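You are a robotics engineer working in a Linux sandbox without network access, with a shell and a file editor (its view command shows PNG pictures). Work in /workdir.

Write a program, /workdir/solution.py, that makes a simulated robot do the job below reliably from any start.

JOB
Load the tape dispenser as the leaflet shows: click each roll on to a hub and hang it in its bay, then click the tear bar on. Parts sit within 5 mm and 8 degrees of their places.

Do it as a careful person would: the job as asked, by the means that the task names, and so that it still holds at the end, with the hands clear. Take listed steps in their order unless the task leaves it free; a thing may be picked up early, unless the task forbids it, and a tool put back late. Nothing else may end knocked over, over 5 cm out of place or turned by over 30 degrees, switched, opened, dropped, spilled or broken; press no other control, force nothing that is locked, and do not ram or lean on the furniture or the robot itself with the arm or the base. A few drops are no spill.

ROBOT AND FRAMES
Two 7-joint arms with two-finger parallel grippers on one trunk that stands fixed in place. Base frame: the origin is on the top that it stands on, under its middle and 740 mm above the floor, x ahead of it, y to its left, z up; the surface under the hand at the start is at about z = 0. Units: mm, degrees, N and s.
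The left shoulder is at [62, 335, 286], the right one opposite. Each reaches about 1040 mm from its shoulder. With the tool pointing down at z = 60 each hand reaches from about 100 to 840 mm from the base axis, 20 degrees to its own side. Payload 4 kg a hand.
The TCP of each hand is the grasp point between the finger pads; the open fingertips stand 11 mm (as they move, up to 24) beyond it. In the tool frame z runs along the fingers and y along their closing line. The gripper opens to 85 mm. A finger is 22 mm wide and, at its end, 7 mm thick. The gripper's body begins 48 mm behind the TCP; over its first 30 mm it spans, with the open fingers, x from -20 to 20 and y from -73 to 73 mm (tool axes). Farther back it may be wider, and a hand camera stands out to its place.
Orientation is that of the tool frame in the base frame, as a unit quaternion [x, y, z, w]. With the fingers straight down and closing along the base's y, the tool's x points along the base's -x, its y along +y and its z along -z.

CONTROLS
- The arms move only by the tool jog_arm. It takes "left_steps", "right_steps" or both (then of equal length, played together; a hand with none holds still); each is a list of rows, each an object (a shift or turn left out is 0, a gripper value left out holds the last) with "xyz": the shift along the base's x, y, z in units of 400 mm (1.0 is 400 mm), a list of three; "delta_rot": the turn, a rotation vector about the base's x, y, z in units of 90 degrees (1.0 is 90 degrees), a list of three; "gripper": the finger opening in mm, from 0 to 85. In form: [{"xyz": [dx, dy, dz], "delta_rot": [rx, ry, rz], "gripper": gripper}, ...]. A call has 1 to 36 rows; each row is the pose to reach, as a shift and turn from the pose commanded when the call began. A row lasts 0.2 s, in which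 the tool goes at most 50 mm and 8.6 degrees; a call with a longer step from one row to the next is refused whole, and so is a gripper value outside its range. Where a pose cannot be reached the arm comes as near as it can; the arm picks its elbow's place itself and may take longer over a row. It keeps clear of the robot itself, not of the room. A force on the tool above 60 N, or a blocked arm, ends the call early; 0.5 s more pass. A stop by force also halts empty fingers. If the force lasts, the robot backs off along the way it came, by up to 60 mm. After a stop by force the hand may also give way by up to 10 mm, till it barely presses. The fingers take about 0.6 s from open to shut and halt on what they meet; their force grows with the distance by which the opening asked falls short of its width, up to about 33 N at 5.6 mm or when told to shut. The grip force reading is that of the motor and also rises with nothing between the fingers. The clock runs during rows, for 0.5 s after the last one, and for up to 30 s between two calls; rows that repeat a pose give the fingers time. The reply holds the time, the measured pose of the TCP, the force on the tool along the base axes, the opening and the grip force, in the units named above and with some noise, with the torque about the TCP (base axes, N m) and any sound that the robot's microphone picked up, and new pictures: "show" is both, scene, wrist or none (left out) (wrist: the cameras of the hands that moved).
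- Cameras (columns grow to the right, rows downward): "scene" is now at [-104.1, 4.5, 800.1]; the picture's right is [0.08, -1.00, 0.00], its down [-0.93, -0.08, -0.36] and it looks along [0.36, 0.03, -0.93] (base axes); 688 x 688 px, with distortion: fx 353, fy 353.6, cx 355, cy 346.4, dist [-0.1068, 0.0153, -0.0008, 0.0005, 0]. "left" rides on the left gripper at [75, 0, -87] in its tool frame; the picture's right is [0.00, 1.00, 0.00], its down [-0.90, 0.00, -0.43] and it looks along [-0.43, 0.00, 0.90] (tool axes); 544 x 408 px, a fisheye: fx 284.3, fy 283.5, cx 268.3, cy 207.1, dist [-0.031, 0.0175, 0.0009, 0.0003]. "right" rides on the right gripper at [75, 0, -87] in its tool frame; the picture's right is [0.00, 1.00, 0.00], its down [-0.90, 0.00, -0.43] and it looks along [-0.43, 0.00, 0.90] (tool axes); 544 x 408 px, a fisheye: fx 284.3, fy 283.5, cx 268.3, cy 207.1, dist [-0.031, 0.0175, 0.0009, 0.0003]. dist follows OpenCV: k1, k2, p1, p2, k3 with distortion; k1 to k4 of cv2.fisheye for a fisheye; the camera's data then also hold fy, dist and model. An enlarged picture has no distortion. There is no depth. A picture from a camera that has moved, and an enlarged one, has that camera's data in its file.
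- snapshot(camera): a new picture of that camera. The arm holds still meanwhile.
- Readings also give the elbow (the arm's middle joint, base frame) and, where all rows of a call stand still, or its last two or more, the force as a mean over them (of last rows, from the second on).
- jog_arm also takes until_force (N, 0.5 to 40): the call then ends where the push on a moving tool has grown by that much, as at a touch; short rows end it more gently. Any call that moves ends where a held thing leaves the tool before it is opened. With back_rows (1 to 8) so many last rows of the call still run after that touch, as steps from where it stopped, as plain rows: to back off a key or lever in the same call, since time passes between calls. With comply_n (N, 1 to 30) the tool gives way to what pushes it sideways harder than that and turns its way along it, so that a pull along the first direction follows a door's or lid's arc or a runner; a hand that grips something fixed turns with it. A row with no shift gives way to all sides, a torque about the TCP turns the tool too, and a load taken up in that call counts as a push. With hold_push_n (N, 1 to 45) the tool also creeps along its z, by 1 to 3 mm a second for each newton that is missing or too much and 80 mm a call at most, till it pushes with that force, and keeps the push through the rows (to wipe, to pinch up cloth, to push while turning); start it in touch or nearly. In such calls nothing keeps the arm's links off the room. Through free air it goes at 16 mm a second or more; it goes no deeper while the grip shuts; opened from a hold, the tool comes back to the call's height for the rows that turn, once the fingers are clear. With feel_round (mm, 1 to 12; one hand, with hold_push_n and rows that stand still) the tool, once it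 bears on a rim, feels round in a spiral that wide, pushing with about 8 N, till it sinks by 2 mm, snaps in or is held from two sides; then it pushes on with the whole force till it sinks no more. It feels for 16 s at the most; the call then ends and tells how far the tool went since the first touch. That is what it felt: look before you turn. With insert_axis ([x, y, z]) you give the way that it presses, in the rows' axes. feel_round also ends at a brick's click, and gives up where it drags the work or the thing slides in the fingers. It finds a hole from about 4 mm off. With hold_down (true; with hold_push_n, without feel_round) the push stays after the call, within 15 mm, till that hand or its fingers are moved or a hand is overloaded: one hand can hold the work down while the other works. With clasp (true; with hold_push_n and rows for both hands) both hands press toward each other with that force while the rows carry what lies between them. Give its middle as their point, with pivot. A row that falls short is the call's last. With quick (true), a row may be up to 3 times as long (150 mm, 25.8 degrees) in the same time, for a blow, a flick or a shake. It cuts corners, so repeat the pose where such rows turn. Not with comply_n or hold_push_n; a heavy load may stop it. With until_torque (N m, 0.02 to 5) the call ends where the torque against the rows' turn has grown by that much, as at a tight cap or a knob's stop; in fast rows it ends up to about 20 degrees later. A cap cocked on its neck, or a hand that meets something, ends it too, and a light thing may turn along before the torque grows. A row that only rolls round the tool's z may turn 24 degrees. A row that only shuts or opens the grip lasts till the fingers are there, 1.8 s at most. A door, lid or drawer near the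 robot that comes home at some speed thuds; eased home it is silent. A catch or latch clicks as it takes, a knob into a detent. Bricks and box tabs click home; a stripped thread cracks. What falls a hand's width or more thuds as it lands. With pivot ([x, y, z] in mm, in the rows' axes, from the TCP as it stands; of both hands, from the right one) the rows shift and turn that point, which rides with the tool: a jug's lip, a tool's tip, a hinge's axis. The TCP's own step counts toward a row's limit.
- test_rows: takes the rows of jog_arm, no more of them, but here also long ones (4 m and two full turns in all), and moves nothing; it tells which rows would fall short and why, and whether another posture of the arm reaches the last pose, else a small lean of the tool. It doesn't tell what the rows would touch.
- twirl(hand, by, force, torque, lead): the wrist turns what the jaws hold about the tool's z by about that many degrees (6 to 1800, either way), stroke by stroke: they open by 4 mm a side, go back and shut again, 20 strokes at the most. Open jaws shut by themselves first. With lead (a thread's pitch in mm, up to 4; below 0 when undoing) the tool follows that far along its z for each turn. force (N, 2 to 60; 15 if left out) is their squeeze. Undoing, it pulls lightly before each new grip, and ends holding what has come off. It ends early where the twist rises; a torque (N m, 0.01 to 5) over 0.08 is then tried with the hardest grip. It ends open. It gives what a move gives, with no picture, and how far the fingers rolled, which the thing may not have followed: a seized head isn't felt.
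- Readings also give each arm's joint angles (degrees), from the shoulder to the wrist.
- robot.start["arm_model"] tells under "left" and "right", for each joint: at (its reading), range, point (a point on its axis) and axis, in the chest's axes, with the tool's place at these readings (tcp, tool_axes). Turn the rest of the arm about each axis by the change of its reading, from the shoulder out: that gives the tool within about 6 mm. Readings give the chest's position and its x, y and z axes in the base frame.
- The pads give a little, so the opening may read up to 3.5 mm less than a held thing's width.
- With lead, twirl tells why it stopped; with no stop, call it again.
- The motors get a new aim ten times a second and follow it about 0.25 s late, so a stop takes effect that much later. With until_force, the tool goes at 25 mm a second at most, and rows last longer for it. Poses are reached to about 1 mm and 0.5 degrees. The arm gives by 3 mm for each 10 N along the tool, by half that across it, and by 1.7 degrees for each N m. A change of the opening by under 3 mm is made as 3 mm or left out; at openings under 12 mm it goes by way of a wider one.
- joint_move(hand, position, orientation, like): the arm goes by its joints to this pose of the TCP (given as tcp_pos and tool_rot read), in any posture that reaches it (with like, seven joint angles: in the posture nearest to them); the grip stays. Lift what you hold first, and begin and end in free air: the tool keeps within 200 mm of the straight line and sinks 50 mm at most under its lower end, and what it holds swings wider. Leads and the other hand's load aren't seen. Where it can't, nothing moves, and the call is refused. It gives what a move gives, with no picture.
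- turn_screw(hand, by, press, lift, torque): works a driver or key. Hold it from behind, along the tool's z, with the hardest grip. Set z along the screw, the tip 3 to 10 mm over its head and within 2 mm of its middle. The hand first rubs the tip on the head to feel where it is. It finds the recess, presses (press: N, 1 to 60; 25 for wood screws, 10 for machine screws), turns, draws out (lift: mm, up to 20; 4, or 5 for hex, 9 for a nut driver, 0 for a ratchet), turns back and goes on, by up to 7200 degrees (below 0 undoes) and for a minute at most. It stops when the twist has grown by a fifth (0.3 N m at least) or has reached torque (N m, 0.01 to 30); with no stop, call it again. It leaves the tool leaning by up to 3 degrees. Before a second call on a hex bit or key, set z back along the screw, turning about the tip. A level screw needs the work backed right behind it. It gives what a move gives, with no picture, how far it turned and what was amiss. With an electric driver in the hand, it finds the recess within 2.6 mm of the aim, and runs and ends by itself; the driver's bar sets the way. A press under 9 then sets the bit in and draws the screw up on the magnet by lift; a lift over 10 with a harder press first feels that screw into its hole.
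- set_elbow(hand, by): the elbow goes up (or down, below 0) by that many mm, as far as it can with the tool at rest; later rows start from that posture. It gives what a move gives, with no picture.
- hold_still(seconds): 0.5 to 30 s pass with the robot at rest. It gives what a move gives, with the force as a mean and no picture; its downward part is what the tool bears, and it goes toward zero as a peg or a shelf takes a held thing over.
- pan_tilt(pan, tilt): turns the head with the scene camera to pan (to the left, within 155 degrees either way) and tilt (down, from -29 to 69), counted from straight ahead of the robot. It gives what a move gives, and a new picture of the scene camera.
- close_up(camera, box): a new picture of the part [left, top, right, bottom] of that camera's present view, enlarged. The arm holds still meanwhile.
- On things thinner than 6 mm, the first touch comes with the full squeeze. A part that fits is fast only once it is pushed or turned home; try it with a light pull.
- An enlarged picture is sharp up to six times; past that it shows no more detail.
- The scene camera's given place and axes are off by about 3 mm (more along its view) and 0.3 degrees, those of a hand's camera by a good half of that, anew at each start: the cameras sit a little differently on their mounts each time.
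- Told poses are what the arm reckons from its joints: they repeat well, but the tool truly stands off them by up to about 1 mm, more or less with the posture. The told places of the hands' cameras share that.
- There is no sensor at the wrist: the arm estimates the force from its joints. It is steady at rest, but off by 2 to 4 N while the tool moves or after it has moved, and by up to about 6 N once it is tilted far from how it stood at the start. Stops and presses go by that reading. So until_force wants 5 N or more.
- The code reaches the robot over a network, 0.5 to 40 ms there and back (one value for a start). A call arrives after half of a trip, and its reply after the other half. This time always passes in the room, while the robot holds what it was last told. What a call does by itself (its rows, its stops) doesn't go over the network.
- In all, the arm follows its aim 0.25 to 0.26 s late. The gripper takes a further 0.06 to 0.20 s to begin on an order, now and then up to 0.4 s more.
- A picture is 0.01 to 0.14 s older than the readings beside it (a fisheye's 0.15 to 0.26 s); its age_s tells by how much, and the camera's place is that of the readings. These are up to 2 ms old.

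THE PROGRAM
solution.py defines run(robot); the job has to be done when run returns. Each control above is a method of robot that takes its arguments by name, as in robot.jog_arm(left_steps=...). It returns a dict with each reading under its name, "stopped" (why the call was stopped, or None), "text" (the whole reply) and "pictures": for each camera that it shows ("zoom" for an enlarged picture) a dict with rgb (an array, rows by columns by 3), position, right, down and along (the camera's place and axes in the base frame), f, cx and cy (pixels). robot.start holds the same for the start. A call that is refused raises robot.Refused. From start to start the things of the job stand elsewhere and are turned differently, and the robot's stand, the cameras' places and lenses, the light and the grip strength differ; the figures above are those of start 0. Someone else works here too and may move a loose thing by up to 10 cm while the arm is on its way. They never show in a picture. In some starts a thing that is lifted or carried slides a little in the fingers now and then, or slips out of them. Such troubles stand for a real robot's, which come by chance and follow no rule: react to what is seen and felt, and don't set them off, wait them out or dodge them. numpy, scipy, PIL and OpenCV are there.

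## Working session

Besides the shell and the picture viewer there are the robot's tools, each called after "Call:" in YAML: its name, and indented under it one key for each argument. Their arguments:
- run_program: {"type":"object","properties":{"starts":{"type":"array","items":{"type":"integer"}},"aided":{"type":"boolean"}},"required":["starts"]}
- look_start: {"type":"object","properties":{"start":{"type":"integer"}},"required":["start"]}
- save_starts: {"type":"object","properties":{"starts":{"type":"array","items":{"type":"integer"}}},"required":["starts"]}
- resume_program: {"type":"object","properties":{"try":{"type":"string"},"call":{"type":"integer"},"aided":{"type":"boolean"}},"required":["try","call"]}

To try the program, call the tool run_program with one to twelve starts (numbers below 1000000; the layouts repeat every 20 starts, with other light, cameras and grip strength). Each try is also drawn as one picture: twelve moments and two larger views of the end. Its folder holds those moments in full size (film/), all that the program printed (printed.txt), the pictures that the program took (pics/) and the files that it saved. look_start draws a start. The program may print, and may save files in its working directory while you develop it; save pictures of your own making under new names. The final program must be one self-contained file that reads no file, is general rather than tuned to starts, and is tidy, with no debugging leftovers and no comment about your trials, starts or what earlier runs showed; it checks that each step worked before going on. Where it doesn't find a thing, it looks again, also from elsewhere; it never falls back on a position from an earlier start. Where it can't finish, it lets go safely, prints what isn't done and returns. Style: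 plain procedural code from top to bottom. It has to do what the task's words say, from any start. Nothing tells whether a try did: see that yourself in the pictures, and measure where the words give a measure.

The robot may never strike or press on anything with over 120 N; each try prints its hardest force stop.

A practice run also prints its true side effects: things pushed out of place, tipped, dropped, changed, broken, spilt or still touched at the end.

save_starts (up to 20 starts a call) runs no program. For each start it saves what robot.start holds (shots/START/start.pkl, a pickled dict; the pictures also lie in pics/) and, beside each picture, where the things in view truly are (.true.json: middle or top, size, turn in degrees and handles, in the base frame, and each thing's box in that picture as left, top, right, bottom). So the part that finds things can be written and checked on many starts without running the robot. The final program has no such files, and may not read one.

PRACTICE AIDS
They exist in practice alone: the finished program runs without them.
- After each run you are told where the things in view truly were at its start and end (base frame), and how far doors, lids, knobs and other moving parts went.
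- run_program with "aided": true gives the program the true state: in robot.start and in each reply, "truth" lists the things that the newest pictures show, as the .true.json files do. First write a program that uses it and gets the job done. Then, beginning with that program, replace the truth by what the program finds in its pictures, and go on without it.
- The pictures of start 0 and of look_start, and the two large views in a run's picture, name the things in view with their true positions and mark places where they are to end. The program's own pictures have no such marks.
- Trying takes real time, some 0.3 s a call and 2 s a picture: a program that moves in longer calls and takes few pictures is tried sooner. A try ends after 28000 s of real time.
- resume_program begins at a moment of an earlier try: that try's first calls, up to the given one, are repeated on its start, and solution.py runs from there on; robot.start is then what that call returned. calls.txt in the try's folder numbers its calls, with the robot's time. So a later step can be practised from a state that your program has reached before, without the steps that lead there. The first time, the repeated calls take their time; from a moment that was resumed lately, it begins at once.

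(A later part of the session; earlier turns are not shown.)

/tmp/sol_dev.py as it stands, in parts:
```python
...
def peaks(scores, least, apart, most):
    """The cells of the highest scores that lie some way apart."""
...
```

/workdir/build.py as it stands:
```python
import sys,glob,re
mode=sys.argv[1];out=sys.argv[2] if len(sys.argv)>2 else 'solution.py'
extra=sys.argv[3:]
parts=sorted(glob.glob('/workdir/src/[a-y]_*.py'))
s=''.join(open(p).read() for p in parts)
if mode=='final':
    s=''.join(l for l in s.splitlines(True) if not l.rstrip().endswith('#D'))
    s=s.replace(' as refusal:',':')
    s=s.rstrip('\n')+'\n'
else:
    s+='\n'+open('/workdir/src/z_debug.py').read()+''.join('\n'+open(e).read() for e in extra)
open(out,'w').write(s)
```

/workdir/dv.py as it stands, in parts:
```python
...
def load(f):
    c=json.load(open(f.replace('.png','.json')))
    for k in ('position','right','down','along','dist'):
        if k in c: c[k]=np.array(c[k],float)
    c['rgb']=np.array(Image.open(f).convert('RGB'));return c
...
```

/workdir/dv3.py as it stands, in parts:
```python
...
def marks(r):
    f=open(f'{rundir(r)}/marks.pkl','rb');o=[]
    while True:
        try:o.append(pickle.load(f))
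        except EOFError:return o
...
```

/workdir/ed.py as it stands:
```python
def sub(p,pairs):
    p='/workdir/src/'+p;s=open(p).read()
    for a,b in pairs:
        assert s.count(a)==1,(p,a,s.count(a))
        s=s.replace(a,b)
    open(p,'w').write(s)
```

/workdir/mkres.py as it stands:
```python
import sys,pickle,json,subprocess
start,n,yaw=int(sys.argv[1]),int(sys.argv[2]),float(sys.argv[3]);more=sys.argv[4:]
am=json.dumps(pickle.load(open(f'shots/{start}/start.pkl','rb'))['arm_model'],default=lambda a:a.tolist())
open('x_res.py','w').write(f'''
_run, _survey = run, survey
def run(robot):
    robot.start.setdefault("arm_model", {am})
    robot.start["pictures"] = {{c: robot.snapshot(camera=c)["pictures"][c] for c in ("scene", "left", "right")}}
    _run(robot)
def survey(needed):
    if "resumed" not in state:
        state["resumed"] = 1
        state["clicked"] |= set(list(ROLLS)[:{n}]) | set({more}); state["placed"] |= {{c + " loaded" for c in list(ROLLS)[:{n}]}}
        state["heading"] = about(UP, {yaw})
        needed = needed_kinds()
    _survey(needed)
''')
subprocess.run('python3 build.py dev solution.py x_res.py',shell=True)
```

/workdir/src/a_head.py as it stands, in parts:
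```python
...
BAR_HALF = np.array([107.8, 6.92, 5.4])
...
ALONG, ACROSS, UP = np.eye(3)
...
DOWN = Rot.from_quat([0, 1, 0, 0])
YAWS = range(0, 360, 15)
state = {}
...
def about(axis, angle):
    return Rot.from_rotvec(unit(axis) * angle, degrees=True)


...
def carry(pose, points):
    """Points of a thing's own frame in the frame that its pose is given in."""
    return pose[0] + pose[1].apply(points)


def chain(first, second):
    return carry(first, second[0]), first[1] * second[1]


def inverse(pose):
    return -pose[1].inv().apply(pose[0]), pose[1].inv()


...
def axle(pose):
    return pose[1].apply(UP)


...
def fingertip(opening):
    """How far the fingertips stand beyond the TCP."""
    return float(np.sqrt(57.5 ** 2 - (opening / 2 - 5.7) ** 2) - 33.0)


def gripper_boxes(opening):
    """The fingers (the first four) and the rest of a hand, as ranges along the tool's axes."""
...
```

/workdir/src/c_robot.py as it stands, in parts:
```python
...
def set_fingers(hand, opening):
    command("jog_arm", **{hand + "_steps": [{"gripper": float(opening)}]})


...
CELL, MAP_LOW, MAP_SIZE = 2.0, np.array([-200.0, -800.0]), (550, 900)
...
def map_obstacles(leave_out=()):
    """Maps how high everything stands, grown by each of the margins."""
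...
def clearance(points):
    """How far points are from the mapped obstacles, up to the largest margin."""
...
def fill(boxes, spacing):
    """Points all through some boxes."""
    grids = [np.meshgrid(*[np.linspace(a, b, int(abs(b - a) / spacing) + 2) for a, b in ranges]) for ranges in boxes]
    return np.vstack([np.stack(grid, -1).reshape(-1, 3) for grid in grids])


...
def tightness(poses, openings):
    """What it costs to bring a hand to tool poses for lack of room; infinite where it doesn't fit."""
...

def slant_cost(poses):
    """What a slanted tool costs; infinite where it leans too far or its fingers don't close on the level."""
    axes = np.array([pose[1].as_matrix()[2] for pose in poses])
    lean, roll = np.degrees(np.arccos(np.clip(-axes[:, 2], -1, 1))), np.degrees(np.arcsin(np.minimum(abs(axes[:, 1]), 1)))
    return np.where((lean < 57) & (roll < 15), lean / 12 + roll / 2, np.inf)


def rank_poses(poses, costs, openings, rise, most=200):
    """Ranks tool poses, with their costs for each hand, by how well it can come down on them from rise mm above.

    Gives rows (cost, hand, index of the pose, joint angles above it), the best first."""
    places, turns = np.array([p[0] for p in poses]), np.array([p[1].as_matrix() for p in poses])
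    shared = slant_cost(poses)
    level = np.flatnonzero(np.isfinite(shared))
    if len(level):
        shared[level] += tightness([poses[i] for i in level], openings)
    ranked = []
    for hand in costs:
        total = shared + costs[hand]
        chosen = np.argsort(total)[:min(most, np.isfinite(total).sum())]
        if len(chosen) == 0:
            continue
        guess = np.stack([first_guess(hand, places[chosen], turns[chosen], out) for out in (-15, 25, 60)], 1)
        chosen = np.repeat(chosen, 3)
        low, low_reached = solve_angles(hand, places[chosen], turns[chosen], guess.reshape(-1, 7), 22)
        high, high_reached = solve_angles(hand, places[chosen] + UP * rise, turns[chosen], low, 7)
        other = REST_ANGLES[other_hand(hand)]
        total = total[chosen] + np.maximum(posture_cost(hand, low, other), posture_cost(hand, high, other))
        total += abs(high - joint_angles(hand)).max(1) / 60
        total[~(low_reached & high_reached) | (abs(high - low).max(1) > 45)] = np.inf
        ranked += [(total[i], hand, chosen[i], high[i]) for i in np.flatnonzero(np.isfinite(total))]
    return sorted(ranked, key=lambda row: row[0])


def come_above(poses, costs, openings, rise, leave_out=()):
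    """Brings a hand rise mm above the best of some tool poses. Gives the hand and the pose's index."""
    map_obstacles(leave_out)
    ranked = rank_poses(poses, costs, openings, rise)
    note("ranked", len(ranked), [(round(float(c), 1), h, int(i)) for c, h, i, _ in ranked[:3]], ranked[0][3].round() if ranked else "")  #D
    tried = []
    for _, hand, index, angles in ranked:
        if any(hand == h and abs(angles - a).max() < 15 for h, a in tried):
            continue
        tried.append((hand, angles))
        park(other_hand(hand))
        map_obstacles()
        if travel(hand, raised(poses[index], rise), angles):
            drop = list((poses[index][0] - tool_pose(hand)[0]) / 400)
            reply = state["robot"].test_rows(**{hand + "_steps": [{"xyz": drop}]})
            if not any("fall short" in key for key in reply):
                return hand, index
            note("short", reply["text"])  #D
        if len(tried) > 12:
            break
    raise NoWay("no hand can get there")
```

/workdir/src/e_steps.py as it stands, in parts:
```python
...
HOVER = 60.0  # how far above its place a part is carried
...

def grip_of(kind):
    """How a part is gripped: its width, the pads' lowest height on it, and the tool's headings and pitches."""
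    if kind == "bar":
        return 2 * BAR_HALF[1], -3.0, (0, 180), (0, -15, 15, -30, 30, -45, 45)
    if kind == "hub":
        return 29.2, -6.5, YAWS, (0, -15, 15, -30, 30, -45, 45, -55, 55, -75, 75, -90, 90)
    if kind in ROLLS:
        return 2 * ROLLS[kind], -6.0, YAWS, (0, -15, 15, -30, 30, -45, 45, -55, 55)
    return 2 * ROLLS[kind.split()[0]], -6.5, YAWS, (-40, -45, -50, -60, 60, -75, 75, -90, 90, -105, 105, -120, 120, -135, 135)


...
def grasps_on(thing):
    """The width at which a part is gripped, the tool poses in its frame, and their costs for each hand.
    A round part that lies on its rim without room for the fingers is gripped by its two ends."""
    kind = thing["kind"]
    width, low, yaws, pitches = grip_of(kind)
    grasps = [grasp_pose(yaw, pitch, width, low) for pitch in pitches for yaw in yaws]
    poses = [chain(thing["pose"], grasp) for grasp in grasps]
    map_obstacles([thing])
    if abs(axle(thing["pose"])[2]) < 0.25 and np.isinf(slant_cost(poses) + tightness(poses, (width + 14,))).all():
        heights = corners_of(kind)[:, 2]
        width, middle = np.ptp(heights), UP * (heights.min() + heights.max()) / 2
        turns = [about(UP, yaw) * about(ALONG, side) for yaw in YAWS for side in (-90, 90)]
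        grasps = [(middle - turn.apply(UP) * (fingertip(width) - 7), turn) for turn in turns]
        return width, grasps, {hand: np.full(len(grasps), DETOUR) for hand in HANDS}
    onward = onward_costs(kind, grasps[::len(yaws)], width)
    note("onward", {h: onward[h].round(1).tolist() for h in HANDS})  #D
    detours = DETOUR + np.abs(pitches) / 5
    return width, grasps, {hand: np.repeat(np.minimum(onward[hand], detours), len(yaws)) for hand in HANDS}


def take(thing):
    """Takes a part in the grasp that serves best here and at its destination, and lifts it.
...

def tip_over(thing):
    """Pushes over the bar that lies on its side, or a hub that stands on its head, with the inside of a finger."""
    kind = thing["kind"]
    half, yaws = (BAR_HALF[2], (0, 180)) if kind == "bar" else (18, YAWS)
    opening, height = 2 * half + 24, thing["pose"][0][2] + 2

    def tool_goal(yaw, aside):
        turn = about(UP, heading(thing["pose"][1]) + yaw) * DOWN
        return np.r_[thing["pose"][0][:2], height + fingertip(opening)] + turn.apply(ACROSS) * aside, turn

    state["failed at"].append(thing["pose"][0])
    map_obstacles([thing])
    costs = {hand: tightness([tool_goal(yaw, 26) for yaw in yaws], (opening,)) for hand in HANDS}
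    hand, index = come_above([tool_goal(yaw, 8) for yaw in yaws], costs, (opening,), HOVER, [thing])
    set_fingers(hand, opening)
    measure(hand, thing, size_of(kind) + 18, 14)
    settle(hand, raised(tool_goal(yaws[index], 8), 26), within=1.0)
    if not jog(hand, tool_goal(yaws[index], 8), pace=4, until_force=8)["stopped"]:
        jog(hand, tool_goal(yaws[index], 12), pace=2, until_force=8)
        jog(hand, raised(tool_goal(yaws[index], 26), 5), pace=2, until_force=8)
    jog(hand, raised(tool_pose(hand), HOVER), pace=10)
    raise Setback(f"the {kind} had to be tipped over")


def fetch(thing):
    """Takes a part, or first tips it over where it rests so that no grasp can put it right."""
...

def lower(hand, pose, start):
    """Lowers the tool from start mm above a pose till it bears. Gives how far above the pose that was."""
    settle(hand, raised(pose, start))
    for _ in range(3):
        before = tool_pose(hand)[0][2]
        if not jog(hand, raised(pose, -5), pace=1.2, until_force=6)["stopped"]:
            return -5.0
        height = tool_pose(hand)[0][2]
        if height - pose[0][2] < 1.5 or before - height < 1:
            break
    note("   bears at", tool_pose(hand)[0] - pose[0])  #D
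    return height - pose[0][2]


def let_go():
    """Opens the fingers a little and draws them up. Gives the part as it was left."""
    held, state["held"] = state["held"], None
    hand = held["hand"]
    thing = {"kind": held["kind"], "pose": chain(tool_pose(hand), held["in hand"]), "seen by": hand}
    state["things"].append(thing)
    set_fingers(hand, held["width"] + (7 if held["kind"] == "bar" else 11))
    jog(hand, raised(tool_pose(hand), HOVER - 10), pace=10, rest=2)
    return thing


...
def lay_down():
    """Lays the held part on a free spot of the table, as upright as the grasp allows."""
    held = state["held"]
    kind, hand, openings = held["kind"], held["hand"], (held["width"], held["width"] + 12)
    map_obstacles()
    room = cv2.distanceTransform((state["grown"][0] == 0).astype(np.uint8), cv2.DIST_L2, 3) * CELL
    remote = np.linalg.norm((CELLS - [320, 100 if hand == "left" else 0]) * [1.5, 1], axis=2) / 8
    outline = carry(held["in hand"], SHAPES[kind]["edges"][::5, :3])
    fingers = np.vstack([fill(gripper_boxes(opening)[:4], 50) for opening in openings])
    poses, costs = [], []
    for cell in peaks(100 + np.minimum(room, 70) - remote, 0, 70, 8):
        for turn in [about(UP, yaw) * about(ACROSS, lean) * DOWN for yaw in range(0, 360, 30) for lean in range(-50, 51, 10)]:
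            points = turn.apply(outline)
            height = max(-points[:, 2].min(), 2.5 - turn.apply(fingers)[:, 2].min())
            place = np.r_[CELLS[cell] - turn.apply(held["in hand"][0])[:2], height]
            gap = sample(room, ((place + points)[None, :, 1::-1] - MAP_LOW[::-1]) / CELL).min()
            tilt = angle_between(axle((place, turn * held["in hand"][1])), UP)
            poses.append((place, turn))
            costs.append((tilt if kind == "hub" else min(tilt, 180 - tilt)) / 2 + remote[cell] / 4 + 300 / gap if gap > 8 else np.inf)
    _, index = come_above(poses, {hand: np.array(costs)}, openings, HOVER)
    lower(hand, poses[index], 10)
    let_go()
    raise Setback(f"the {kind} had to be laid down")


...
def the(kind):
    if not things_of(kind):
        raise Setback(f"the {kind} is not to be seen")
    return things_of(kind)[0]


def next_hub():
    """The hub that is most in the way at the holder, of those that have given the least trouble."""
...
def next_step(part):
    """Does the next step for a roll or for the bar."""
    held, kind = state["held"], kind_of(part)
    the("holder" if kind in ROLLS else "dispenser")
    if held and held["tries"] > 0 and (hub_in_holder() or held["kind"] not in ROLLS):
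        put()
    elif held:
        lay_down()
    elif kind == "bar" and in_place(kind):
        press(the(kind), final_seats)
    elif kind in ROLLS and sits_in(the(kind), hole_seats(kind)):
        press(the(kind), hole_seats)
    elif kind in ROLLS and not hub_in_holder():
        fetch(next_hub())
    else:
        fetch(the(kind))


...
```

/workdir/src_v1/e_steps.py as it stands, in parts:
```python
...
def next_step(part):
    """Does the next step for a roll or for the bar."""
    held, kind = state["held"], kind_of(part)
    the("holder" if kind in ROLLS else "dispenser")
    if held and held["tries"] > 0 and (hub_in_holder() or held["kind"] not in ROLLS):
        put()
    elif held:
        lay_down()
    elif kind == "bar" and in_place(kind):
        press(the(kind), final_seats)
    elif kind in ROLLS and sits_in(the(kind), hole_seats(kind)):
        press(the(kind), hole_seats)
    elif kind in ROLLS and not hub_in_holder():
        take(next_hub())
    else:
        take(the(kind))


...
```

Call:
resume_program:
  try: "018_start4"
  call: 600

```text
start 4: the program crashed; ended at 834 s after 0 calls; force stops 0; side effects: none; picture: runs/019_start4/film.png
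truly, at the start (base frame, mm): tape dispenser middle [317.0, 12.0, 27.0], turned -95.0 degrees; tape hub middle [248.0, 232.0, 19.0], turned -117.0 degrees; tape hub middle [149.0, 246.0, 19.0], turned -103.0 degrees; tape hub middle [405.0, 260.0, 19.0], turned 147.0 degrees; tape hub middle [109.0, 169.0, 19.0], turned 9.0 degrees; tape hub middle [415.0, -138.0, 19.0], turned 178.0 degrees; pink starry tape roll middle [312.0, -174.0, 10.0], turned -80.0 degrees; yellow starry tape roll middle [319.0, 205.0, 10.0], turned -93.0 degrees; green starry tape roll middle [424.0, 27.0, 10.0], turned -31.0 degrees; blue starry tape roll middle [101.0, 16.0, 10.0], turned 179.0 degrees; black starry tape roll middle [288.0, 340.0, 10.0], turned 39.0 degrees; copper tear bar middle [309.0, -232.0, 6.0], turned -180.0 degrees; tape leaflet middle [578.0, 17.0, 133.0], turned -88.0 degrees; letter e block middle [429.0, -352.0, 12.0], turned -92.0 degrees; letter r block middle [367.0, -352.0, 12.0], turned -90.0 degrees; red line lock middle [305.0, -352.0, 10.0], turned -90.0 degrees
truly, at the end (base frame, mm): tape dispenser middle [317.0, 12.0, 27.0], turned -95.0 degrees; tape hub middle [339.0, 94.0, 45.0], turned 175.0 degrees; tape hub middle [334.0, 53.0, 45.0], turned 175.0 degrees; tape hub middle [323.0, -73.0, 45.0], turned 174.0 degrees; tape hub middle [331.0, 11.0, 45.0], turned 175.0 degrees; tape hub middle [327.0, -32.0, 45.0], turned -5.0 degrees; pink starry tape roll middle [339.0, 93.0, 45.0], turned 175.0 degrees; yellow starry tape roll middle [334.0, 52.0, 45.0], turned -5.0 degrees; green starry tape roll middle [331.0, 10.0, 45.0], turned 175.0 degrees; blue starry tape roll middle [327.0, -34.0, 45.0], turned -5.0 degrees; black starry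 tape roll middle [323.0, -74.0, 45.0], turned -6.0 degrees; copper tear bar middle [296.0, -264.0, 7.0], turned 171.0 degrees; red line lock middle [305.0, -352.0, 10.0], turned -90.0 degrees; letter r block middle [367.0, -352.0, 12.0], turned -90.0 degrees; red line lock middle [243.0, -352.0, 10.0], turned -90.0 degrees; letter e block middle [429.0, -352.0, 12.0], turned -92.0 degrees
truly, parts that move: brown carton right wall turns from 90 (shut) to 0 (open) degrees: 2 at the start, 2 to 2 on the way, 2 at the end; brown carton right top flap turns from 90 (shut) to 0 (open) degrees: -0 at the start, -0 to -0 on the way, -0 at the end
Traceback (most recent call last):
  File "solution.py", line 1565, in run
    robot.start.setdefault("arm_model", {"left": {"at": [-43.83, 27.89, -75.34, 87.63, 27.04, 85.22, 148.0], "range": [[-175.0, 175.0], [-126.0, 126.0], [-175.0, 175.0], [2.0, 145.0], [-175.0, 175.0], [-117.0, 117.0], [-175.0, 175.0]], "point": [[60.0, 330.0, -128.3], [56.3, 333.9, 0.0], [122.9, 406.6, 186.0], [191.0, 469.8, 374.8], [364.3, 354.6, 360.6], [453.6, 298.4, 352.0], [453.8, 298.2, 184.5]], "axis": [[0.0, 0.0, -1.0], [-0.6925, 0.7214, 0.0], [0.3375, 0.324, 0.8838], [0.4416, 0.7747, -0.4526], [0.8446, -0.5292, -0.0818], [0.531, 0.8474, 0.0005], [0.0015, -0.0004, -1.0]], "slides": [false, false, false, false, false, false, false], "tcp": [454.0, 298.1, 42.5], "tool_axes": [[-1.0, 0.0013, -0.0015], [0.0013, 1.0, -0.0004], [0.0015, -0.0004, -1.0]]}, "right": {"at": [-2.97, 18.96, -39.35, 86.8, 12.13, 78.56, 142.77], "range": [[-175.0, 175.0], [-126.0, 126.0], [-175.0, 175.0], [2.0, 145.0], [-175.0, 175.0], [-117.0, 117.0], [-175.0, 175.0]], "point": [[60.0, -330.0, -128.3], [59.7, -335.4, 0.0], [127.7, -345.3, 199.0], [192.4, -343.7, 399.3], [351.4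, -214.9, 359.3], [433.9, -151.9, 338.3], [433.9, -151.7, 170.9]], "axis": [[0.0, 0.0, 1.0], [0.0519, 0.9987, 0.0], [-0.3245, 0.0169, -0.9457], [-0.5588, 0.8033, 0.206], [-0.7801, -0.5935, 0.198], [-0.6054, 0.7959, 0.0], [-0.0002, -0.0002, 1.0]], "slides": [false, false, false, false, false, false, false], "tcp": [433.9, -151.7, 28.8], "tool_axes": [[-1.0, -0.0005, -0.0002], [-0.0005, 1.0, 0.0002], [0.0002, 0.0002, -1.0]]}})
                                                                                                                                                                                                                                                                                                                                                                                                                                                                                                                                                                                                                      ^^^^^
NameError: name 'false' is not defined. Did you mean: 'False'?
```

```bash
cd /workdir && sed -i 's/default=lambda a:a.tolist())$/default=lambda a:a.tolist()).replace("false","False")/' mkres.py && python3 mkres.py 4 5 -95
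```

```text
(no output)
```

Call:
resume_program:
  try: "018_start4"
  call: 600

```text
start 4: the program ran to its end; ended at 1170 s after 243 calls; force stops 0; side effects: none; picture: runs/020_start4/film.png
truly, at the start (base frame, mm): tape dispenser middle [317.0, 12.0, 27.0], turned -95.0 degrees; tape hub middle [248.0, 232.0, 19.0], turned -117.0 degrees; tape hub middle [149.0, 246.0, 19.0], turned -103.0 degrees; tape hub middle [405.0, 260.0, 19.0], turned 147.0 degrees; tape hub middle [109.0, 169.0, 19.0], turned 9.0 degrees; tape hub middle [415.0, -138.0, 19.0], turned 178.0 degrees; pink starry tape roll middle [312.0, -174.0, 10.0], turned -80.0 degrees; yellow starry tape roll middle [319.0, 205.0, 10.0], turned -93.0 degrees; green starry tape roll middle [424.0, 27.0, 10.0], turned -31.0 degrees; blue starry tape roll middle [101.0, 16.0, 10.0], turned 179.0 degrees; black starry tape roll middle [288.0, 340.0, 10.0], turned 39.0 degrees; copper tear bar middle [309.0, -232.0, 6.0], turned -180.0 degrees; tape leaflet middle [578.0, 17.0, 133.0], turned -88.0 degrees; letter e block middle [429.0, -352.0, 12.0], turned -92.0 degrees; letter r block middle [367.0, -352.0, 12.0], turned -90.0 degrees; red line lock middle [305.0, -352.0, 10.0], turned -90.0 degrees
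truly, at the end (base frame, mm): tape dispenser middle [317.0, 12.0, 27.0], turned -95.0 degrees; tape hub middle [339.0, 94.0, 45.0], turned 175.0 degrees; tape hub middle [334.0, 53.0, 45.0], turned 175.0 degrees; tape hub middle [323.0, -73.0, 45.0], turned 174.0 degrees; tape hub middle [331.0, 11.0, 45.0], turned 175.0 degrees; tape hub middle [327.0, -32.0, 45.0], turned -5.0 degrees; pink starry tape roll middle [339.0, 93.0, 45.0], turned 175.0 degrees; yellow starry tape roll middle [334.0, 52.0, 45.0], turned -5.0 degrees; green starry tape roll middle [331.0, 10.0, 45.0], turned 175.0 degrees; blue starry tape roll middle [327.0, -34.0, 45.0], turned -5.0 degrees; black starry tape roll middle [323.0, -74.0, 45.0], turned -6.0 degrees; copper tear bar middle [305.0, -209.0, 7.0], turned 170.0 degrees; red tape gun middle [259.0, 551.0, 29.0], turned 10.0 degrees; figure one block middle [429.0, -415.0, 12.0], turned -100.0 degrees; letter e block middle [429.0, -352.0, 12.0], turned -92.0 degrees; letter j block middle [367.0, -415.0, 12.0], turned -90.0 degrees
Looking again, as the bar had to be tipped over.
Looking again, as the bar had to be tipped over.
Looking again, as the bar had to be tipped over.
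Looking again, as the bar had to be tipped over.
Looking again, as the bar had to be tipped over.
Looking again, as the bar had to be tipped over.
Looking again, as the bar had to be tipped over.
Looking again, as the bar had to be tipped over.
Looking again, as the bar had to be tipped over.
Not done: bar
```

```bash
cd /workdir && awk '/STEP bar/{n++} n==1||n==2' runs/020_start4/log.txt | grep -v "confirm.*loaded" | cut -c1-190 | head -44
```

```text
STEP bar held None
ranked 6 [(21.9, 'left', 1), (22.0, 'left', 1), (22.3, 'left', 1)] [ 52.  63. -45.  55.  40.  75. 100.]
    856.0 joint l [506.3, 445.3, 427.2] [109.5, -8.9, 1.4] F [-1.4, -0.6, 0.3] g 85.3 j [-16, 24, -13, 55, 14, 104, 78] like [-16, 24, -12, 55, 14, 105, 78]   
    858.9 joint l [557.6, 74.6, 425.4] [46.7, -7.2, 3.5] F [-1.6, 1.0, 0.7] g 85.3 j [34, 43, 12, 22, 0, 117, 108] like [27, 46, -27, 18, 30, 121, 101]   
    862.1 joint l [299.4, -262.4, 92.3] [-8.9, 0.0, 0.0] F [-0.3, 0.3, 0.6] g 85.3 j [52, 63, -45, 56, 41, 75, 100] like [52, 63, -45, 55, 40, 75, 100]   
    863.4 jog_a l [299.4, -262.4, 92.2] [-8.8, -0.0, -0.1] F [-0.3, 0.2, 0.5] g 34.3   
SEE 13 locate bar [ 295.4 -264.1    7.2] tilt 90.0 toward 81 yaw 171.1 share 0.94
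    864.9 jog_a l [296.4, -256.4, 59.2] [-8.8, -0.0, -0.1] F [0.0, 0.7, 1.7] g 34.3   
    866.8 jog_a l [297.1, -256.0, 32.4] [-8.8, 0.0, 0.0] F [-0.2, 0.5, 1.4] g 34.3 {'until_force': 8}  
    867.7 jog_a l [296.7, -252.0, 32.8] [-8.9, 0.1, 0.4] F [-0.3, 0.0, 0.5] g 34.3 {'until_force': 8}  
    869.8 jog_a l [299.7, -238.6, 37.4] [-8.7, -0.1, -0.2] F [-1.0, -0.8, 0.5] g 34.3 {'until_force': 8}  
    871.8 jog_a l [299.3, -238.6, 97.8] [-8.7, -0.0, -0.2] F [-0.4, -0.6, 0.3] g 34.3   
SETBACK 871.8 the bar had to be tipped over
    872.7 jog_a l [299.7, -238.6, 115.5] [-8.8, -0.1, -0.2] F [-0.5, 1.8, 0.3] g 34.3   
    875.6 joint l [545.9, 93.5, 428.6] [47.9, -6.0, 3.6] F [0.3, 0.7, 1.6] g 34.3 j [22, 40, -30, 28, 28, 116, 98] like [22, 41, -29, 28, 28, 117, 98]   
    878.3 joint l [493.2, 448.8, 428.0] [110.5, -7.8, 1.6] F [0.2, -0.7, 2.0] g 34.3 j [-19, 22, -15, 58, 13, 104, 77] like [-19, 22, -15, 57, 13, 104, 77]   
    880.6 joint l [261.5, 616.2, 368.1] [175.1, 0.1, -0.1] F [-0.2, -0.6, -0.3] g 34.3 j [-49, 5, 6, 90, 0, 85, 61] like [-55, 5, 0, 90, 0, 85, 60]   
    881.6 hold_ l [261.7, 616.1, 367.8] [174.8, -0.1, -0.1] F [0.3, -0.2, -0.5] g 34.3   
    881.6 hold_ r [405.2, -389.4, 367.9] [-130.1, -0.2, -0.1] F [1.4, 1.3, -0.3] g 85.3   
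SEE 15 confirm dispenser [315.7  12.3   2.2] tilt 0.4 toward 145 yaw -95.6 share 0.74
SEE 16 confirm holder [213.9  21.1   2. ] tilt 0.1 toward 163 yaw 90.0 share 1.0
SEE 17 confirm bar [ 281.1 -253.     8.8] tilt 90.0 toward 81 yaw 170.9 share 0.65
SURVEY [-2.78  6.4   0.  ] 
   dispenser [316.5  12.3   0.6] tilt 0.4 toward 145 yaw -95.6 
   holder [214.7  21.2   0.1] tilt 0.1 toward 163 yaw 90.0 
   bar [ 281.7 -253.4    7.5] tilt 90.0 toward 81 yaw 170.9 
   pink loaded [338.9  93.7  45.2] tilt 89.8 toward -96 yaw -34.5 
   yellow loaded [334.8  51.9  45.4] tilt 89.8 toward -96 yaw -34.5 
   green loaded [330.7  10.1  45.5] tilt 89.8 toward -96 yaw -34.5 
   blue loaded [326.6 -31.7  45.6] tilt 89.8 toward -96 yaw -34.5 
   black loaded [322.5 -73.5  45.7] tilt 89.8 toward -96 yaw -34.5
STEP bar held None
ranked 6 [(18.4, 'left', 1), (18.5, 'left', 1), (18.8, 'left', 1)] [ 51.  60. -45.  62.  40.  72.  97.]
    893.6 joint l [496.1, 445.1, 427.3] [110.2, -9.4, 1.7] F [-1.7, -0.6, 0.3] g 34.3 j [-15, 23, -11, 57, 13, 104, 77] like [-15, 23, -11, 57, 13, 105, 77]   
    896.1 joint l [542.8, 83.1, 427.5] [47.3, -7.8, 4.6] F [1.7, 0.4, 0.7] g 34.3 j [26, 41, -22, 27, 25, 117, 99] like [25, 41, -27, 27, 28, 118, 98]   
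    899.3 joint l [282.2, -245.8, 92.1] [-9.3, 0.1, 0.2] F [0.1, -0.6, 1.0] g 34.3 j [51, 60, -44, 62, 39, 72, 98] like [51, 60, -45, 62, 40, 72, 97]   
    900.0 jog_a l [282.7, -245.8, 92.7] [-9.2, 0.1, 0.1] F [-0.2, -0.7, 1.0] g 34.3   
SEE 24 locate bar [ 296.7 -256.2    6.4] tilt 90.0 toward 81 yaw 171.0 share 0.92
    901.4 jog_a l [297.5, -248.5, 58.9] [-8.8, -0.2, -0.1] F [-0.9, -0.1, 1.5] g 34.3   
    903.4 jog_a l [297.9, -247.8, 32.3] [-8.8, -0.1, 0.0] F [-0.5, 0.6, 1.8] g 34.3 {'until_force': 8}  
    904.3 jog_a l [298.8, -243.8, 33.6] [-9.3, 0.3, -0.3] F [-0.5, 1.2, 1.5] g 34.3 {'until_force': 8}  
    906.4 jog_a l [299.5, -231.1, 37.6] [-8.8, 0.0, 0.3] F [-0.4, -0.7, 2.0] g 34.8 {'until_force': 8}  
    908.1 jog_a l [300.3, -231.0, 97.7] [-8.9, -0.1, 0.4] F [-0.7, 0.5, 0.7] g 34.3   
SETBACK 908.1 the bar had to be tipped over
```

```bash
cd /workdir && python3 - <<'EOF'
from ed import sub
s=open('src/e_steps.py').read()
i=s.index('def tip_over');j=s.index('def lower(hand')
open('src/e_steps.py','w').write(s[:i]+s[j:])
sub('e_steps.py',[('fetch(next_hub())','take(next_hub())'),('fetch(the(kind))','take(the(kind))'),
('''def grip_of(kind):
    """How a part is gripped: its width, the pads' lowest height on it, and the tool's headings and pitches."""
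    if kind == "bar":
        return 2 * BAR_HALF[1], -3.0, (0, 180), (0, -15, 15, -30, 30, -45, 45)
''','''def grip_of(thing):
    """How a part is gripped: its width, the pads' lowest height on it, and the tool's headings and pitches."""
    kind = thing["kind"]
    if kind == "bar":
        return 2 * BAR_HALF[1], -3.0, (0, 180), (0, -15, 15, -30, 30, -45, 45)
    if kind == "hub" and axle(thing["pose"])[2] < -0.85:  # on its head, it can be had only by its flange
        return 36.0, -2.0, YAWS, (-135, 135)
'''),('grip_of(kind)\n    grasps','grip_of(thing)\n    grasps'),
('''    A round part that lies on its rim without room for the fingers is gripped by its two ends."""''','''    A part that lies on its side, where the fingers can't have it as usual, is gripped from top to bottom."""'''),
('''        turns = [about(UP, yaw) * about(ALONG, side) for yaw in YAWS for side in (-90, 90)]
        grasps = [(middle - turn.apply(UP) * (fingertip(width) - 7), turn) for turn in turns]
''','''        turns = [about(UP, yaw) * about(ALONG, side) for yaw in yaws for side in (-90, 90)]
        back = fingertip(width) + (2.5 if kind == "bar" else -7)
        grasps = [(middle - turn.apply(UP) * back, turn) for turn in turns]
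'''),
('''    """Lays the held part on a free spot of the table, as upright as the grasp allows."""''','''    """Lays the held part on a free spot of the table, as upright as the grasp allows.
    The bar that was taken on its side is rolled so far that it falls on to its face."""'''),
('''    poses, costs = [], []
    for cell in peaks(100 + np.minimum(room, 70) - remote, 0, 70, 8):
        for turn in [about(UP, yaw) * about(ACROSS, lean) * DOWN for yaw in range(0, 360, 30) for lean in range(-50, 51, 10)]:
''','''    rolled = kind == "bar" and abs(axle(held["in hand"])[1]) > 0.7
    leans = [about(ALONG, 50), about(ALONG, -50)] if rolled else [about(ACROSS, lean) for lean in range(-50, 51, 10)]
    poses, costs = [], []
    for cell in peaks(100 + np.minimum(room, 70) - remote, 0, 70, 8):
        for turn in [about(UP, yaw) * lean * DOWN for yaw in range(0, 360, 30) for lean in leans]:
'''),
('''come_above(poses, {hand: np.array(costs)}, openings, HOVER)''','''come_above(poses, {hand: np.array(costs)}, openings, HOVER, most_roll=55 if rolled else MOST_ROLL)'''),
('''openings = held["kind"], held["hand"], (held["width"], held["width"] + 12)''','''openings = held["kind"], held["hand"], (held["width"], release_width(held))'''),
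('''    set_fingers(hand, held["width"] + (7 if held["kind"] == "bar" else 11))
''','''    set_fingers(hand, release_width(held))
'''),
('''def let_go():''','''def release_width(held):
    return held["width"] + (6 if held["kind"] == "bar" else 11)


def let_go():'''),
('''slant_cost(poses) + tightness(poses, (width + 14,))''','''slant_cost(poses, MOST_ROLL) + tightness(poses, (width + 14,))'''),
])
sub('c_robot.py',[('def slant_cost(poses):','def slant_cost(poses, most_roll):'),('(roll < 15)','(roll < most_roll)'),
('def rank_poses(poses, costs, openings, rise, most=200):','def rank_poses(poses, costs, openings, rise, most=200, most_roll=MOST_ROLL):'),
('shared = slant_cost(poses)','shared = slant_cost(poses, most_roll)'),
('def come_above(poses, costs, openings, rise, leave_out=()):','def come_above(poses, costs, openings, rise, leave_out=(), most_roll=MOST_ROLL):'),
('ranked = rank_poses(poses, costs, openings, rise)','ranked = rank_poses(poses, costs, openings, rise, most_roll=most_roll)'),
('56, 70)\n','56, 70)\nMOST_ROLL = 15.0  # how far the line on which the fingers close may be off the level\n')])
EOF
python3 mkres.py 4 5 -95
```

```text
(no output)
```

Call:
resume_program:
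  try: "018_start4"
  call: 600

```text
start 4: the program ran to its end; ended at 958 s after 107 calls; force stops 0; side effects: none; picture: runs/021_start4/film.png
truly, at the start (base frame, mm): tape dispenser middle [317.0, 12.0, 27.0], turned -95.0 degrees; tape hub middle [248.0, 232.0, 19.0], turned -117.0 degrees; tape hub middle [149.0, 246.0, 19.0], turned -103.0 degrees; tape hub middle [405.0, 260.0, 19.0], turned 147.0 degrees; tape hub middle [109.0, 169.0, 19.0], turned 9.0 degrees; tape hub middle [415.0, -138.0, 19.0], turned 178.0 degrees; pink starry tape roll middle [312.0, -174.0, 10.0], turned -80.0 degrees; yellow starry tape roll middle [319.0, 205.0, 10.0], turned -93.0 degrees; green starry tape roll middle [424.0, 27.0, 10.0], turned -31.0 degrees; blue starry tape roll middle [101.0, 16.0, 10.0], turned 179.0 degrees; black starry tape roll middle [288.0, 340.0, 10.0], turned 39.0 degrees; copper tear bar middle [309.0, -232.0, 6.0], turned -180.0 degrees; tape leaflet middle [578.0, 17.0, 133.0], turned -88.0 degrees; letter e block middle [429.0, -352.0, 12.0], turned -92.0 degrees; letter r block middle [367.0, -352.0, 12.0], turned -90.0 degrees; red line lock middle [305.0, -352.0, 10.0], turned -90.0 degrees
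truly, at the end (base frame, mm): tape dispenser middle [317.0, 12.0, 27.0], turned -95.0 degrees; tape hub middle [339.0, 94.0, 45.0], turned 175.0 degrees; tape hub middle [334.0, 53.0, 45.0], turned 175.0 degrees; tape hub middle [323.0, -73.0, 45.0], turned 175.0 degrees; tape hub middle [331.0, 11.0, 45.0], turned 175.0 degrees; tape hub middle [327.0, -32.0, 45.0], turned -5.0 degrees; pink starry tape roll middle [339.0, 93.0, 45.0], turned 175.0 degrees; yellow starry tape roll middle [334.0, 52.0, 45.0], turned -5.0 degrees; green starry tape roll middle [331.0, 10.0, 45.0], turned 175.0 degrees; blue starry tape roll middle [327.0, -34.0, 45.0], turned -5.0 degrees; black starry tape roll middle [323.0, -74.0, 45.0], turned -5.0 degrees; copper tear bar middle [277.0, 16.0, 40.0], turned -96.0 degrees; red tape gun middle [259.0, 551.0, 29.0], turned 10.0 degrees; figure one block middle [429.0, -415.0, 12.0], turned -100.0 degrees; letter e block middle [429.0, -352.0, 12.0], turned -92.0 degrees; letter j block middle [367.0, -415.0, 12.0], turned -90.0 degrees
truly, parts that move: brown carton right top flap turns from 90 (shut) to 0 (open) degrees: -0 at the start, -0 to -0 on the way, -0 at the end
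Looking again, as the bar had to be laid down.
The dispenser is loaded.
```

```bash
cd /workdir && awk '/STEP bar/{n++} n==1||n==2' runs/021_start4/log.txt | grep -v "loaded" | cut -c1-150 | head -34 | tail -28; python3 mkres.py 23 3 -96
```

```text
SEE 13 locate bar [ 295.4 -264.2    7.2] tilt 90.0 toward 81 yaw 171.1 share 0.95
    865.3 jog_a l [296.1, -263.5, 60.0] [-8.5, 0.3, -0.1] F [1.4, -0.6, 1.5] g 25.1   
SEE 14 locate bar [ 295.6 -264.2    7.2] tilt 90.0 toward 81 yaw 171.2 share 0.96
    867.4 jog_a l [295.5, -264.5, 34.2] [-8.9, 0.3, -0.1] F [-0.3, 0.6, 1.6] g 25.1 {'until_force': 8}  
    868.5 jog_a l [295.7, -264.3, 34.3] [-9.1, 0.4, 0.4] F [-1.1, 0.8, 1.4] g 25.1   
    869.6 jog_a l [295.8, -264.3, 34.3] [-9.1, 0.4, 0.4] F [-0.8, 0.9, 1.5] g 11.1   
    870.9 jog_a l [295.6, -265.0, 46.7] [-9.1, 0.4, 0.3] F [-1.3, 0.0, 0.1] g 11.1   
    872.3 jog_a l [295.4, -264.3, 93.8] [-8.9, 0.4, 0.4] F [-1.5, 0.1, -0.3] g 11.1   
SEE 15 held bar [ 294.7 -264.2   66.2] tilt 90.1 toward 81 yaw 171.1 share 0.86
   in hand [ 0.02 -0.09 27.11] -> [ 0.41 -0.2  27.64] [-0.03 -0.46  0.03]
STEP bar held bar
ranked 108 [(77.7, 'left', 34), (78.6, 'left', 10), (78.7, 'left', 122)] [-22.  43.  -1. 122. -32.  62.  79.]
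    875.4 joint l [378.5, -20.3, 154.1] [31.4, 12.9, 16.7] F [-1.2, 0.3, 0.7] g 10.8 j [27, 49, -32, 72, 13, 84, 94] like [27, 49, -32, 72, 13, 83, 94
    877.2 joint l [340.7, 175.6, 153.4] [87.9, 13.5, 37.0] F [0.0, 0.1, -1.1] g 10.8 j [1, 40, -17, 97, -9, 79, 83] like [2, 40, -17, 97, -10, 79, 84]
    879.9 joint l [286.5, 259.8, 91.0] [149.9, -0.1, 50.1] F [3.2, 0.1, -1.1] g 10.8 j [-21, 43, 0, 122, -33, 63, 80] like [-22, 43, -1, 122, -32, 62,
    881.3 jog_a l [286.1, 260.6, 41.3] [149.9, -0.1, 50.1] F [2.3, 1.7, -1.6] g 10.8   
    884.4 jog_a l [286.1, 260.9, 26.6] [149.9, 0.4, 49.9] F [3.0, 1.6, -0.4] g 10.8 {'until_force': 6}  
    885.3 jog_a l [285.9, 260.6, 27.0] [150.4, 0.4, 50.0] F [3.4, 0.1, 1.2] g 16.7   
    887.5 jog_a l [286.2, 260.8, 75.9] [150.4, 0.4, 49.9] F [3.7, 1.8, -1.1] g 17.3   
SETBACK 887.5 the bar had to be laid down
    888.8 jog_a l [286.1, 260.6, 115.6] [150.4, 0.3, 49.8] F [0.7, 0.6, -1.0] g 17.3   
    891.3 joint l [261.5, 616.0, 368.7] [174.8, 0.1, 0.1] F [0.7, 0.2, 0.8] g 17.3 j [-54, 5, 1, 90, 0, 85, 61] like [-55, 5, 0, 90, 0, 85, 60]   
    892.3 hold_ l [261.9, 615.9, 368.2] [174.7, 0.1, 0.2] F [0.9, 0.2, 0.5] g 17.3   
    892.3 hold_ r [405.2, -389.3, 367.9] [-130.1, -0.2, -0.1] F [1.2, 1.4, -0.1] g 85.3   
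SEE 17 confirm dispenser [315.4  12.1   2.6] tilt 0.3 toward 149 yaw -95.6 share 0.74
SEE 18 confirm holder [213.9  21.1   1.9] tilt 0.1 toward 166 yaw 90.0 share 1.0
SEE 19 confirm bar [279.8 249.2   5.5] tilt 0.4 toward 150 yaw 149.7 share 0.88
SURVEY [-2.77  6.3   0.  ] 
```

Call:
resume_program:
  try: "018_start23"
  call: 408

```text
start 23: the program ran to its end; ended at 993 s after 432 calls; force stops 0; side effects: none; picture: runs/022_start23/film.png
truly, at the start (base frame, mm): tape dispenser middle [419.0, 114.0, 27.0], turned -96.0 degrees; tape hub middle [165.0, 198.0, 19.0], turned 55.0 degrees; tape hub middle [466.0, 295.0, 19.0], turned 156.0 degrees; tape hub middle [489.0, -93.0, 19.0], turned -154.0 degrees; tape hub middle [176.0, -24.0, 19.0], turned 172.0 degrees; tape hub middle [330.0, -108.0, 19.0], turned 140.0 degrees; pink starry tape roll middle [154.0, 81.0, 10.0], turned 103.0 degrees; yellow starry tape roll middle [259.0, 406.0, 10.0], turned 85.0 degrees; green starry tape roll middle [379.0, 308.0, 10.0], turned -80.0 degrees; blue starry tape roll middle [520.0, -170.0, 10.0], turned -119.0 degrees; black starry tape roll middle [174.0, 309.0, 10.0], turned -93.0 degrees; copper tear bar middle [290.0, -185.0, 6.0], turned -169.0 degrees; tape leaflet middle [633.0, 133.0, 133.0], turned -90.0 degrees; letter e block middle [479.0, -252.0, 12.0], turned -92.0 degrees; letter r block middle [417.0, -252.0, 12.0], turned -90.0 degrees; figure one block middle [479.0, -315.0, 12.0], turned -100.0 degrees
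truly, at the end (base frame, mm): tape dispenser middle [419.0, 114.0, 27.0], turned -96.0 degrees; tape hub middle [437.0, 154.0, 45.0], turned -6.0 degrees; tape hub middle [360.0, 186.0, 16.0], turned -176.0 degrees; tape hub middle [428.0, 71.0, 45.0], turned 174.0 degrees; tape hub middle [442.0, 197.0, 45.0], turned -6.0 degrees; tape hub middle [432.0, 112.0, 45.0], turned 174.0 degrees; pink starry tape roll middle [442.0, 196.0, 45.0], turned -6.0 degrees; yellow starry tape roll middle [437.0, 153.0, 45.0], turned -6.0 degrees; green starry tape roll middle [432.0, 111.0, 45.0], turned -6.0 degrees; blue starry tape roll middle [428.0, 70.0, 45.0], turned 174.0 degrees; black starry tape roll middle [174.0, 309.0, 10.0], turned -93.0 degrees; copper tear bar middle [290.0, -185.0, 6.0], turned -169.0 degrees; red tape gun middle [309.0, 651.0, 29.0], turned 10.0 degrees; type leaflet middle [624.0, -470.0, 133.0], turned -90.0 degrees; letter j block middle [417.0, -315.0, 12.0], turned -90.0 degrees; letter n block middle [355.0, -315.0, 12.0], turned -88.0 degrees
truly, parts that move: brown carton right bottom flap turns from 90 (shut) to 0 (open) degrees: -0 at the start, -0 to -0 on the way, -0 at the end; brown carton right top flap turns from 90 (shut) to 0 (open) degrees: -0 at the start, -0 to -0 on the way, -0 at the end; brown carton right wall turns from 90 (shut) to 0 (open) degrees: 2 at the start, 2 to 2 on the way, 2 at the end
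Looking again, as there is no room to take the hub.
Looking again, as there is no room to take the hub.
Looking again, as there is no room to take the hub.
Looking again, as there is no room to take the hub.
Looking again, as there is no room to take the hub.
Looking again, as there is no room to take the hub.
Looking again, as there is no room to take the hub.
Looking again, as there is no room to take the hub.
Looking again, as there is no room to take the hub.
Looking again, as there is no room to take the hub.
Not done: black, bar
```

```bash
cd /workdir; awk '/STEP black/{n++} n==1' runs/022_start23/log.txt | grep -v "loaded\|^    " | cut -c1-150 | head -8; grep -A12 SURVEY runs/022_start23/log.txt | tail -14 | cut -c1-100; cat > t15.py <<'EOF'
exec(open('dv3.py').read().split("if __name__")[0])
ms=marks('022_start23')
hub=[m for m in ms if m[2]=='hub' and m[1]=='locate' and m[4]>.7][-1][3]
disp=(np.array([419.,114,0.4]),about(UP,-96))
print(carry(inverse(disp),hub[0]),disp[1].inv().apply(axle(hub)))
st=pickle.load(open('shots/23/start.pkl','rb'))
class R: start=st
state.update(robot=R,reading=st,clutter=np.zeros(MAP_SIZE,np.float32),things=[dict(kind='dispenser',pose=disp)])
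map_obstacles()
turns=[about(UP,yaw)*about(ALONG,side) for yaw in YAWS for side in (-90,90)]
for back in (-7,-4,-2):
  poses=[chain(hub,(-t.apply(UP)*(fingertip(37)+back),t)) for t in turns]
  s=slant_cost(poses,15);ok=np.isfinite(s)
  print(s[ok].round(1),tightness([p for p,o in zip(poses,ok) if o],(37,51)))
  for p,o in zip(poses,ok):
    if o: print(round(float(clearance(carry(p,fill(gripper_boxes(51)[:4],7))).min()),1),round(float(clearance(carry(p,fill(gripper_boxes(51)[4:],14))).min()),1),end=' | ')
  print()
EOF
python3 t15.py
```

```text
STEP black held None
ranked 0 [] 
ranked 138 [(4.0, 'left', 0), (4.2, 'left', 1), (4.2, 'left', 23)] [-15.  32. -56. 122.  37.  46. 115.]
no clear way right [-11.5  56.2 -52.6 120.2  35.   -6.7  32.3] [-10.   5.   0.  90.   0.  85.  60.]
SEE 55 locate hub [360.5 186.6  16.1] tilt 101.9 toward 70 yaw -27.7 share 0.92
ranked 0 [] 
ranked 138 [(3.0, 'left', 0), (3.3, 'left', 23), (3.4, 'left', 1)] [-15.  32. -56. 122.  37.  46. 116.]
SEE 56 locate hub [360.6 186.6  16.2] tilt 101.9 toward 70 yaw -27.7 share 0.91
--
SURVEY [ 0.67 -2.95  0.  ] 
   dispenser [418.4 114.5   0.1] tilt 0.1 toward 172 yaw -96.1 
   holder [265.7 119.6   0.2] tilt 0.1 toward -41 yaw 90.3 
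   bar [ 291.7 -184.4    5.9] tilt 0.2 toward 14 yaw 11.1 
   pink loaded [441.7 195.5  45. ] tilt 90.0 toward -96 yaw -7.5 
   yellow loaded [437.2 153.8  45. ] tilt 90.0 toward -96 yaw -7.5 
   green loaded [432.7 112.   45. ] tilt 90.0 toward -96 yaw -7.5 
   blue loaded [428.2  70.2  45. ] tilt 90.0 toward -96 yaw -7.5 
   black [174.1 307.6   9.6] tilt 0.1 toward -0 yaw -0.0 
   hub [360.5 186.   15.9] tilt 101.7 toward 70 yaw -27.1
STEP black held None
ranked 0 [] 
ranked 138 [(3.9, 'right', 23), (3.9, 'right', 0), (4.0, 'left', 0)] [ 40.  57. -47.  66.  40.  72. 
[-65.62 -65.63  15.67] [-0.95  0.24 -0.21]
[ 8.8 10.   9.7  8.5  7.5  7.   7.7  8.8 10.   9.7  8.5  7.5  7.   7.7] [inf inf inf inf inf inf inf inf inf inf inf inf inf inf]
0.0 0.0 | 0.0 0.0 | 0.0 14.9 | 0.0 12.0 | 0.0 6.8 | 0.0 4.0 | 0.0 0.0 | 0.0 0.0 | 0.0 0.0 | 0.0 19.3 | 0.0 12.0 | 0.0 6.8 | 0.0 4.0 | 0.0 0.0 | 
[ 8.8 10.   9.7  8.5  7.5  7.   7.7  8.8 10.   9.7  8.5  7.5  7.   7.7] [inf inf inf inf inf inf inf inf inf inf inf inf inf inf]
0.0 0.0 | 0.0 0.0 | 0.3 17.1 | 0.0 12.0 | 0.0 8.0 | 0.0 4.9 | 0.0 2.0 | 0.0 0.0 | 0.0 0.0 | 0.3 21.4 | 0.0 12.0 | 0.0 8.0 | 0.0 4.9 | 0.0 2.0 | 
[ 8.8 10.   9.7  8.5  7.5  7.   7.7  8.8 10.   9.7  8.5  7.5  7.   7.7] [  inf   inf 16.39   inf   inf   inf   inf   inf   inf 15.22   inf   inf   inf   inf]
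0.0 0.0 | 0.0 0.0 | 1.7 18.5 | 0.0 12.0 | 0.0 9.5 | 0.0 6.9 | 0.0 3.9 | 0.0 0.0 | 0.0 0.0 | 1.7 22.0 | 0.0 12.0 | 0.0 9.5 | 0.0 6.9 | 0.0 3.9 | 
```

```bash
cd /workdir && python3 - <<'EOF'
from ed import sub
sub('e_steps.py',[('''        back = fingertip(width) + (2.5 if kind == "bar" else -7)
        grasps = [(middle - turn.apply(UP) * back, turn) for turn in turns]
''','''        back = fingertip(width) + (2.5 if kind == "bar" else -3.5)
        grasps = [(middle + turn.apply([aside, 0, -back]), turn) for aside in (0, -7, 7) for turn in turns]
''')])
s=open('t15.py').read()
s=s[:s.index('turns=[')]+'''
th=dict(kind='hub',pose=hub)
w,g,c=grasps_on(th);poses=[chain(hub,x) for x in g]
print(w,[(round(float(r[0]),1),r[1],int(r[2])) for r in rank_poses(poses,c,(w,w+14),60)][:12])
'''
open('t15.py','w').write(s)
EOF
python3 t15.py
```

```text
[-65.62 -65.63  15.67] [-0.95  0.24 -0.21]
37.0 [(108.0, 'right', 115), (108.1, 'right', 115), (108.3, 'right', 115), (110.5, 'right', 90), (110.8, 'right', 90), (110.9, 'right', 90), (117.0, 'left', 117), (117.3, 'right', 117), (117.3, 'right', 117), (117.5, 'right', 117), (117.5, 'left', 90), (118.6, 'left', 92)]
```

```bash
cd /workdir && python3 mkres.py 23 3 -96
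```

```text
(no output)
```

Call:
resume_program:
  try: "018_start23"
  call: 408

```text
start 23: the program ran to its end; ended at 927 s after 330 calls; force stops 0; side effects: none; picture: runs/023_start23/film.png
truly, at the start (base frame, mm): tape dispenser middle [419.0, 114.0, 27.0], turned -96.0 degrees; tape hub middle [165.0, 198.0, 19.0], turned 55.0 degrees; tape hub middle [466.0, 295.0, 19.0], turned 156.0 degrees; tape hub middle [489.0, -93.0, 19.0], turned -154.0 degrees; tape hub middle [176.0, -24.0, 19.0], turned 172.0 degrees; tape hub middle [330.0, -108.0, 19.0], turned 140.0 degrees; pink starry tape roll middle [154.0, 81.0, 10.0], turned 103.0 degrees; yellow starry tape roll middle [259.0, 406.0, 10.0], turned 85.0 degrees; green starry tape roll middle [379.0, 308.0, 10.0], turned -80.0 degrees; blue starry tape roll middle [520.0, -170.0, 10.0], turned -119.0 degrees; black starry tape roll middle [174.0, 309.0, 10.0], turned -93.0 degrees; copper tear bar middle [290.0, -185.0, 6.0], turned -169.0 degrees; tape leaflet middle [633.0, 133.0, 133.0], turned -90.0 degrees; letter e block middle [479.0, -252.0, 12.0], turned -92.0 degrees; letter r block middle [417.0, -252.0, 12.0], turned -90.0 degrees; figure one block middle [479.0, -315.0, 12.0], turned -100.0 degrees
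truly, at the end (base frame, mm): tape dispenser middle [419.0, 114.0, 27.0], turned -96.0 degrees; tape hub middle [437.0, 154.0, 45.0], turned -6.0 degrees; tape hub middle [428.0, 72.0, 45.0], turned 174.0 degrees; tape hub middle [423.0, 30.0, 45.0], turned 174.0 degrees; tape hub middle [442.0, 197.0, 45.0], turned -6.0 degrees; tape hub middle [432.0, 112.0, 45.0], turned 174.0 degrees; pink starry tape roll middle [442.0, 196.0, 45.0], turned -6.0 degrees; yellow starry tape roll middle [437.0, 153.0, 45.0], turned -6.0 degrees; green starry tape roll middle [432.0, 111.0, 45.0], turned -6.0 degrees; blue starry tape roll middle [428.0, 70.0, 45.0], turned 174.0 degrees; black starry tape roll middle [423.0, 28.0, 45.0], turned 174.0 degrees; copper tear bar middle [379.0, 119.0, 40.0], turned 84.0 degrees; red tape gun middle [309.0, 651.0, 29.0], turned 10.0 degrees; type leaflet middle [624.0, -470.0, 133.0], turned -90.0 degrees; letter j block middle [417.0, -315.0, 12.0], turned -90.0 degrees; letter n block middle [355.0, -315.0, 12.0], turned -88.0 degrees
truly, parts that move: brown carton right wall turns from 90 (shut) to 0 (open) degrees: 2 at the start, 2 to 2 on the way, 2 at the end; brown carton right top flap turns from 90 (shut) to 0 (open) degrees: -0 at the start, -0 to -0 on the way, -0 at the end
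Looking again, as the hub had to be laid down.
Looking again, as the hub slipped out of the fingers.
The dispenser is loaded.
```

```bash
cd /workdir && python3 mkres.py 18 4 -94
```

```text
(no output)
```

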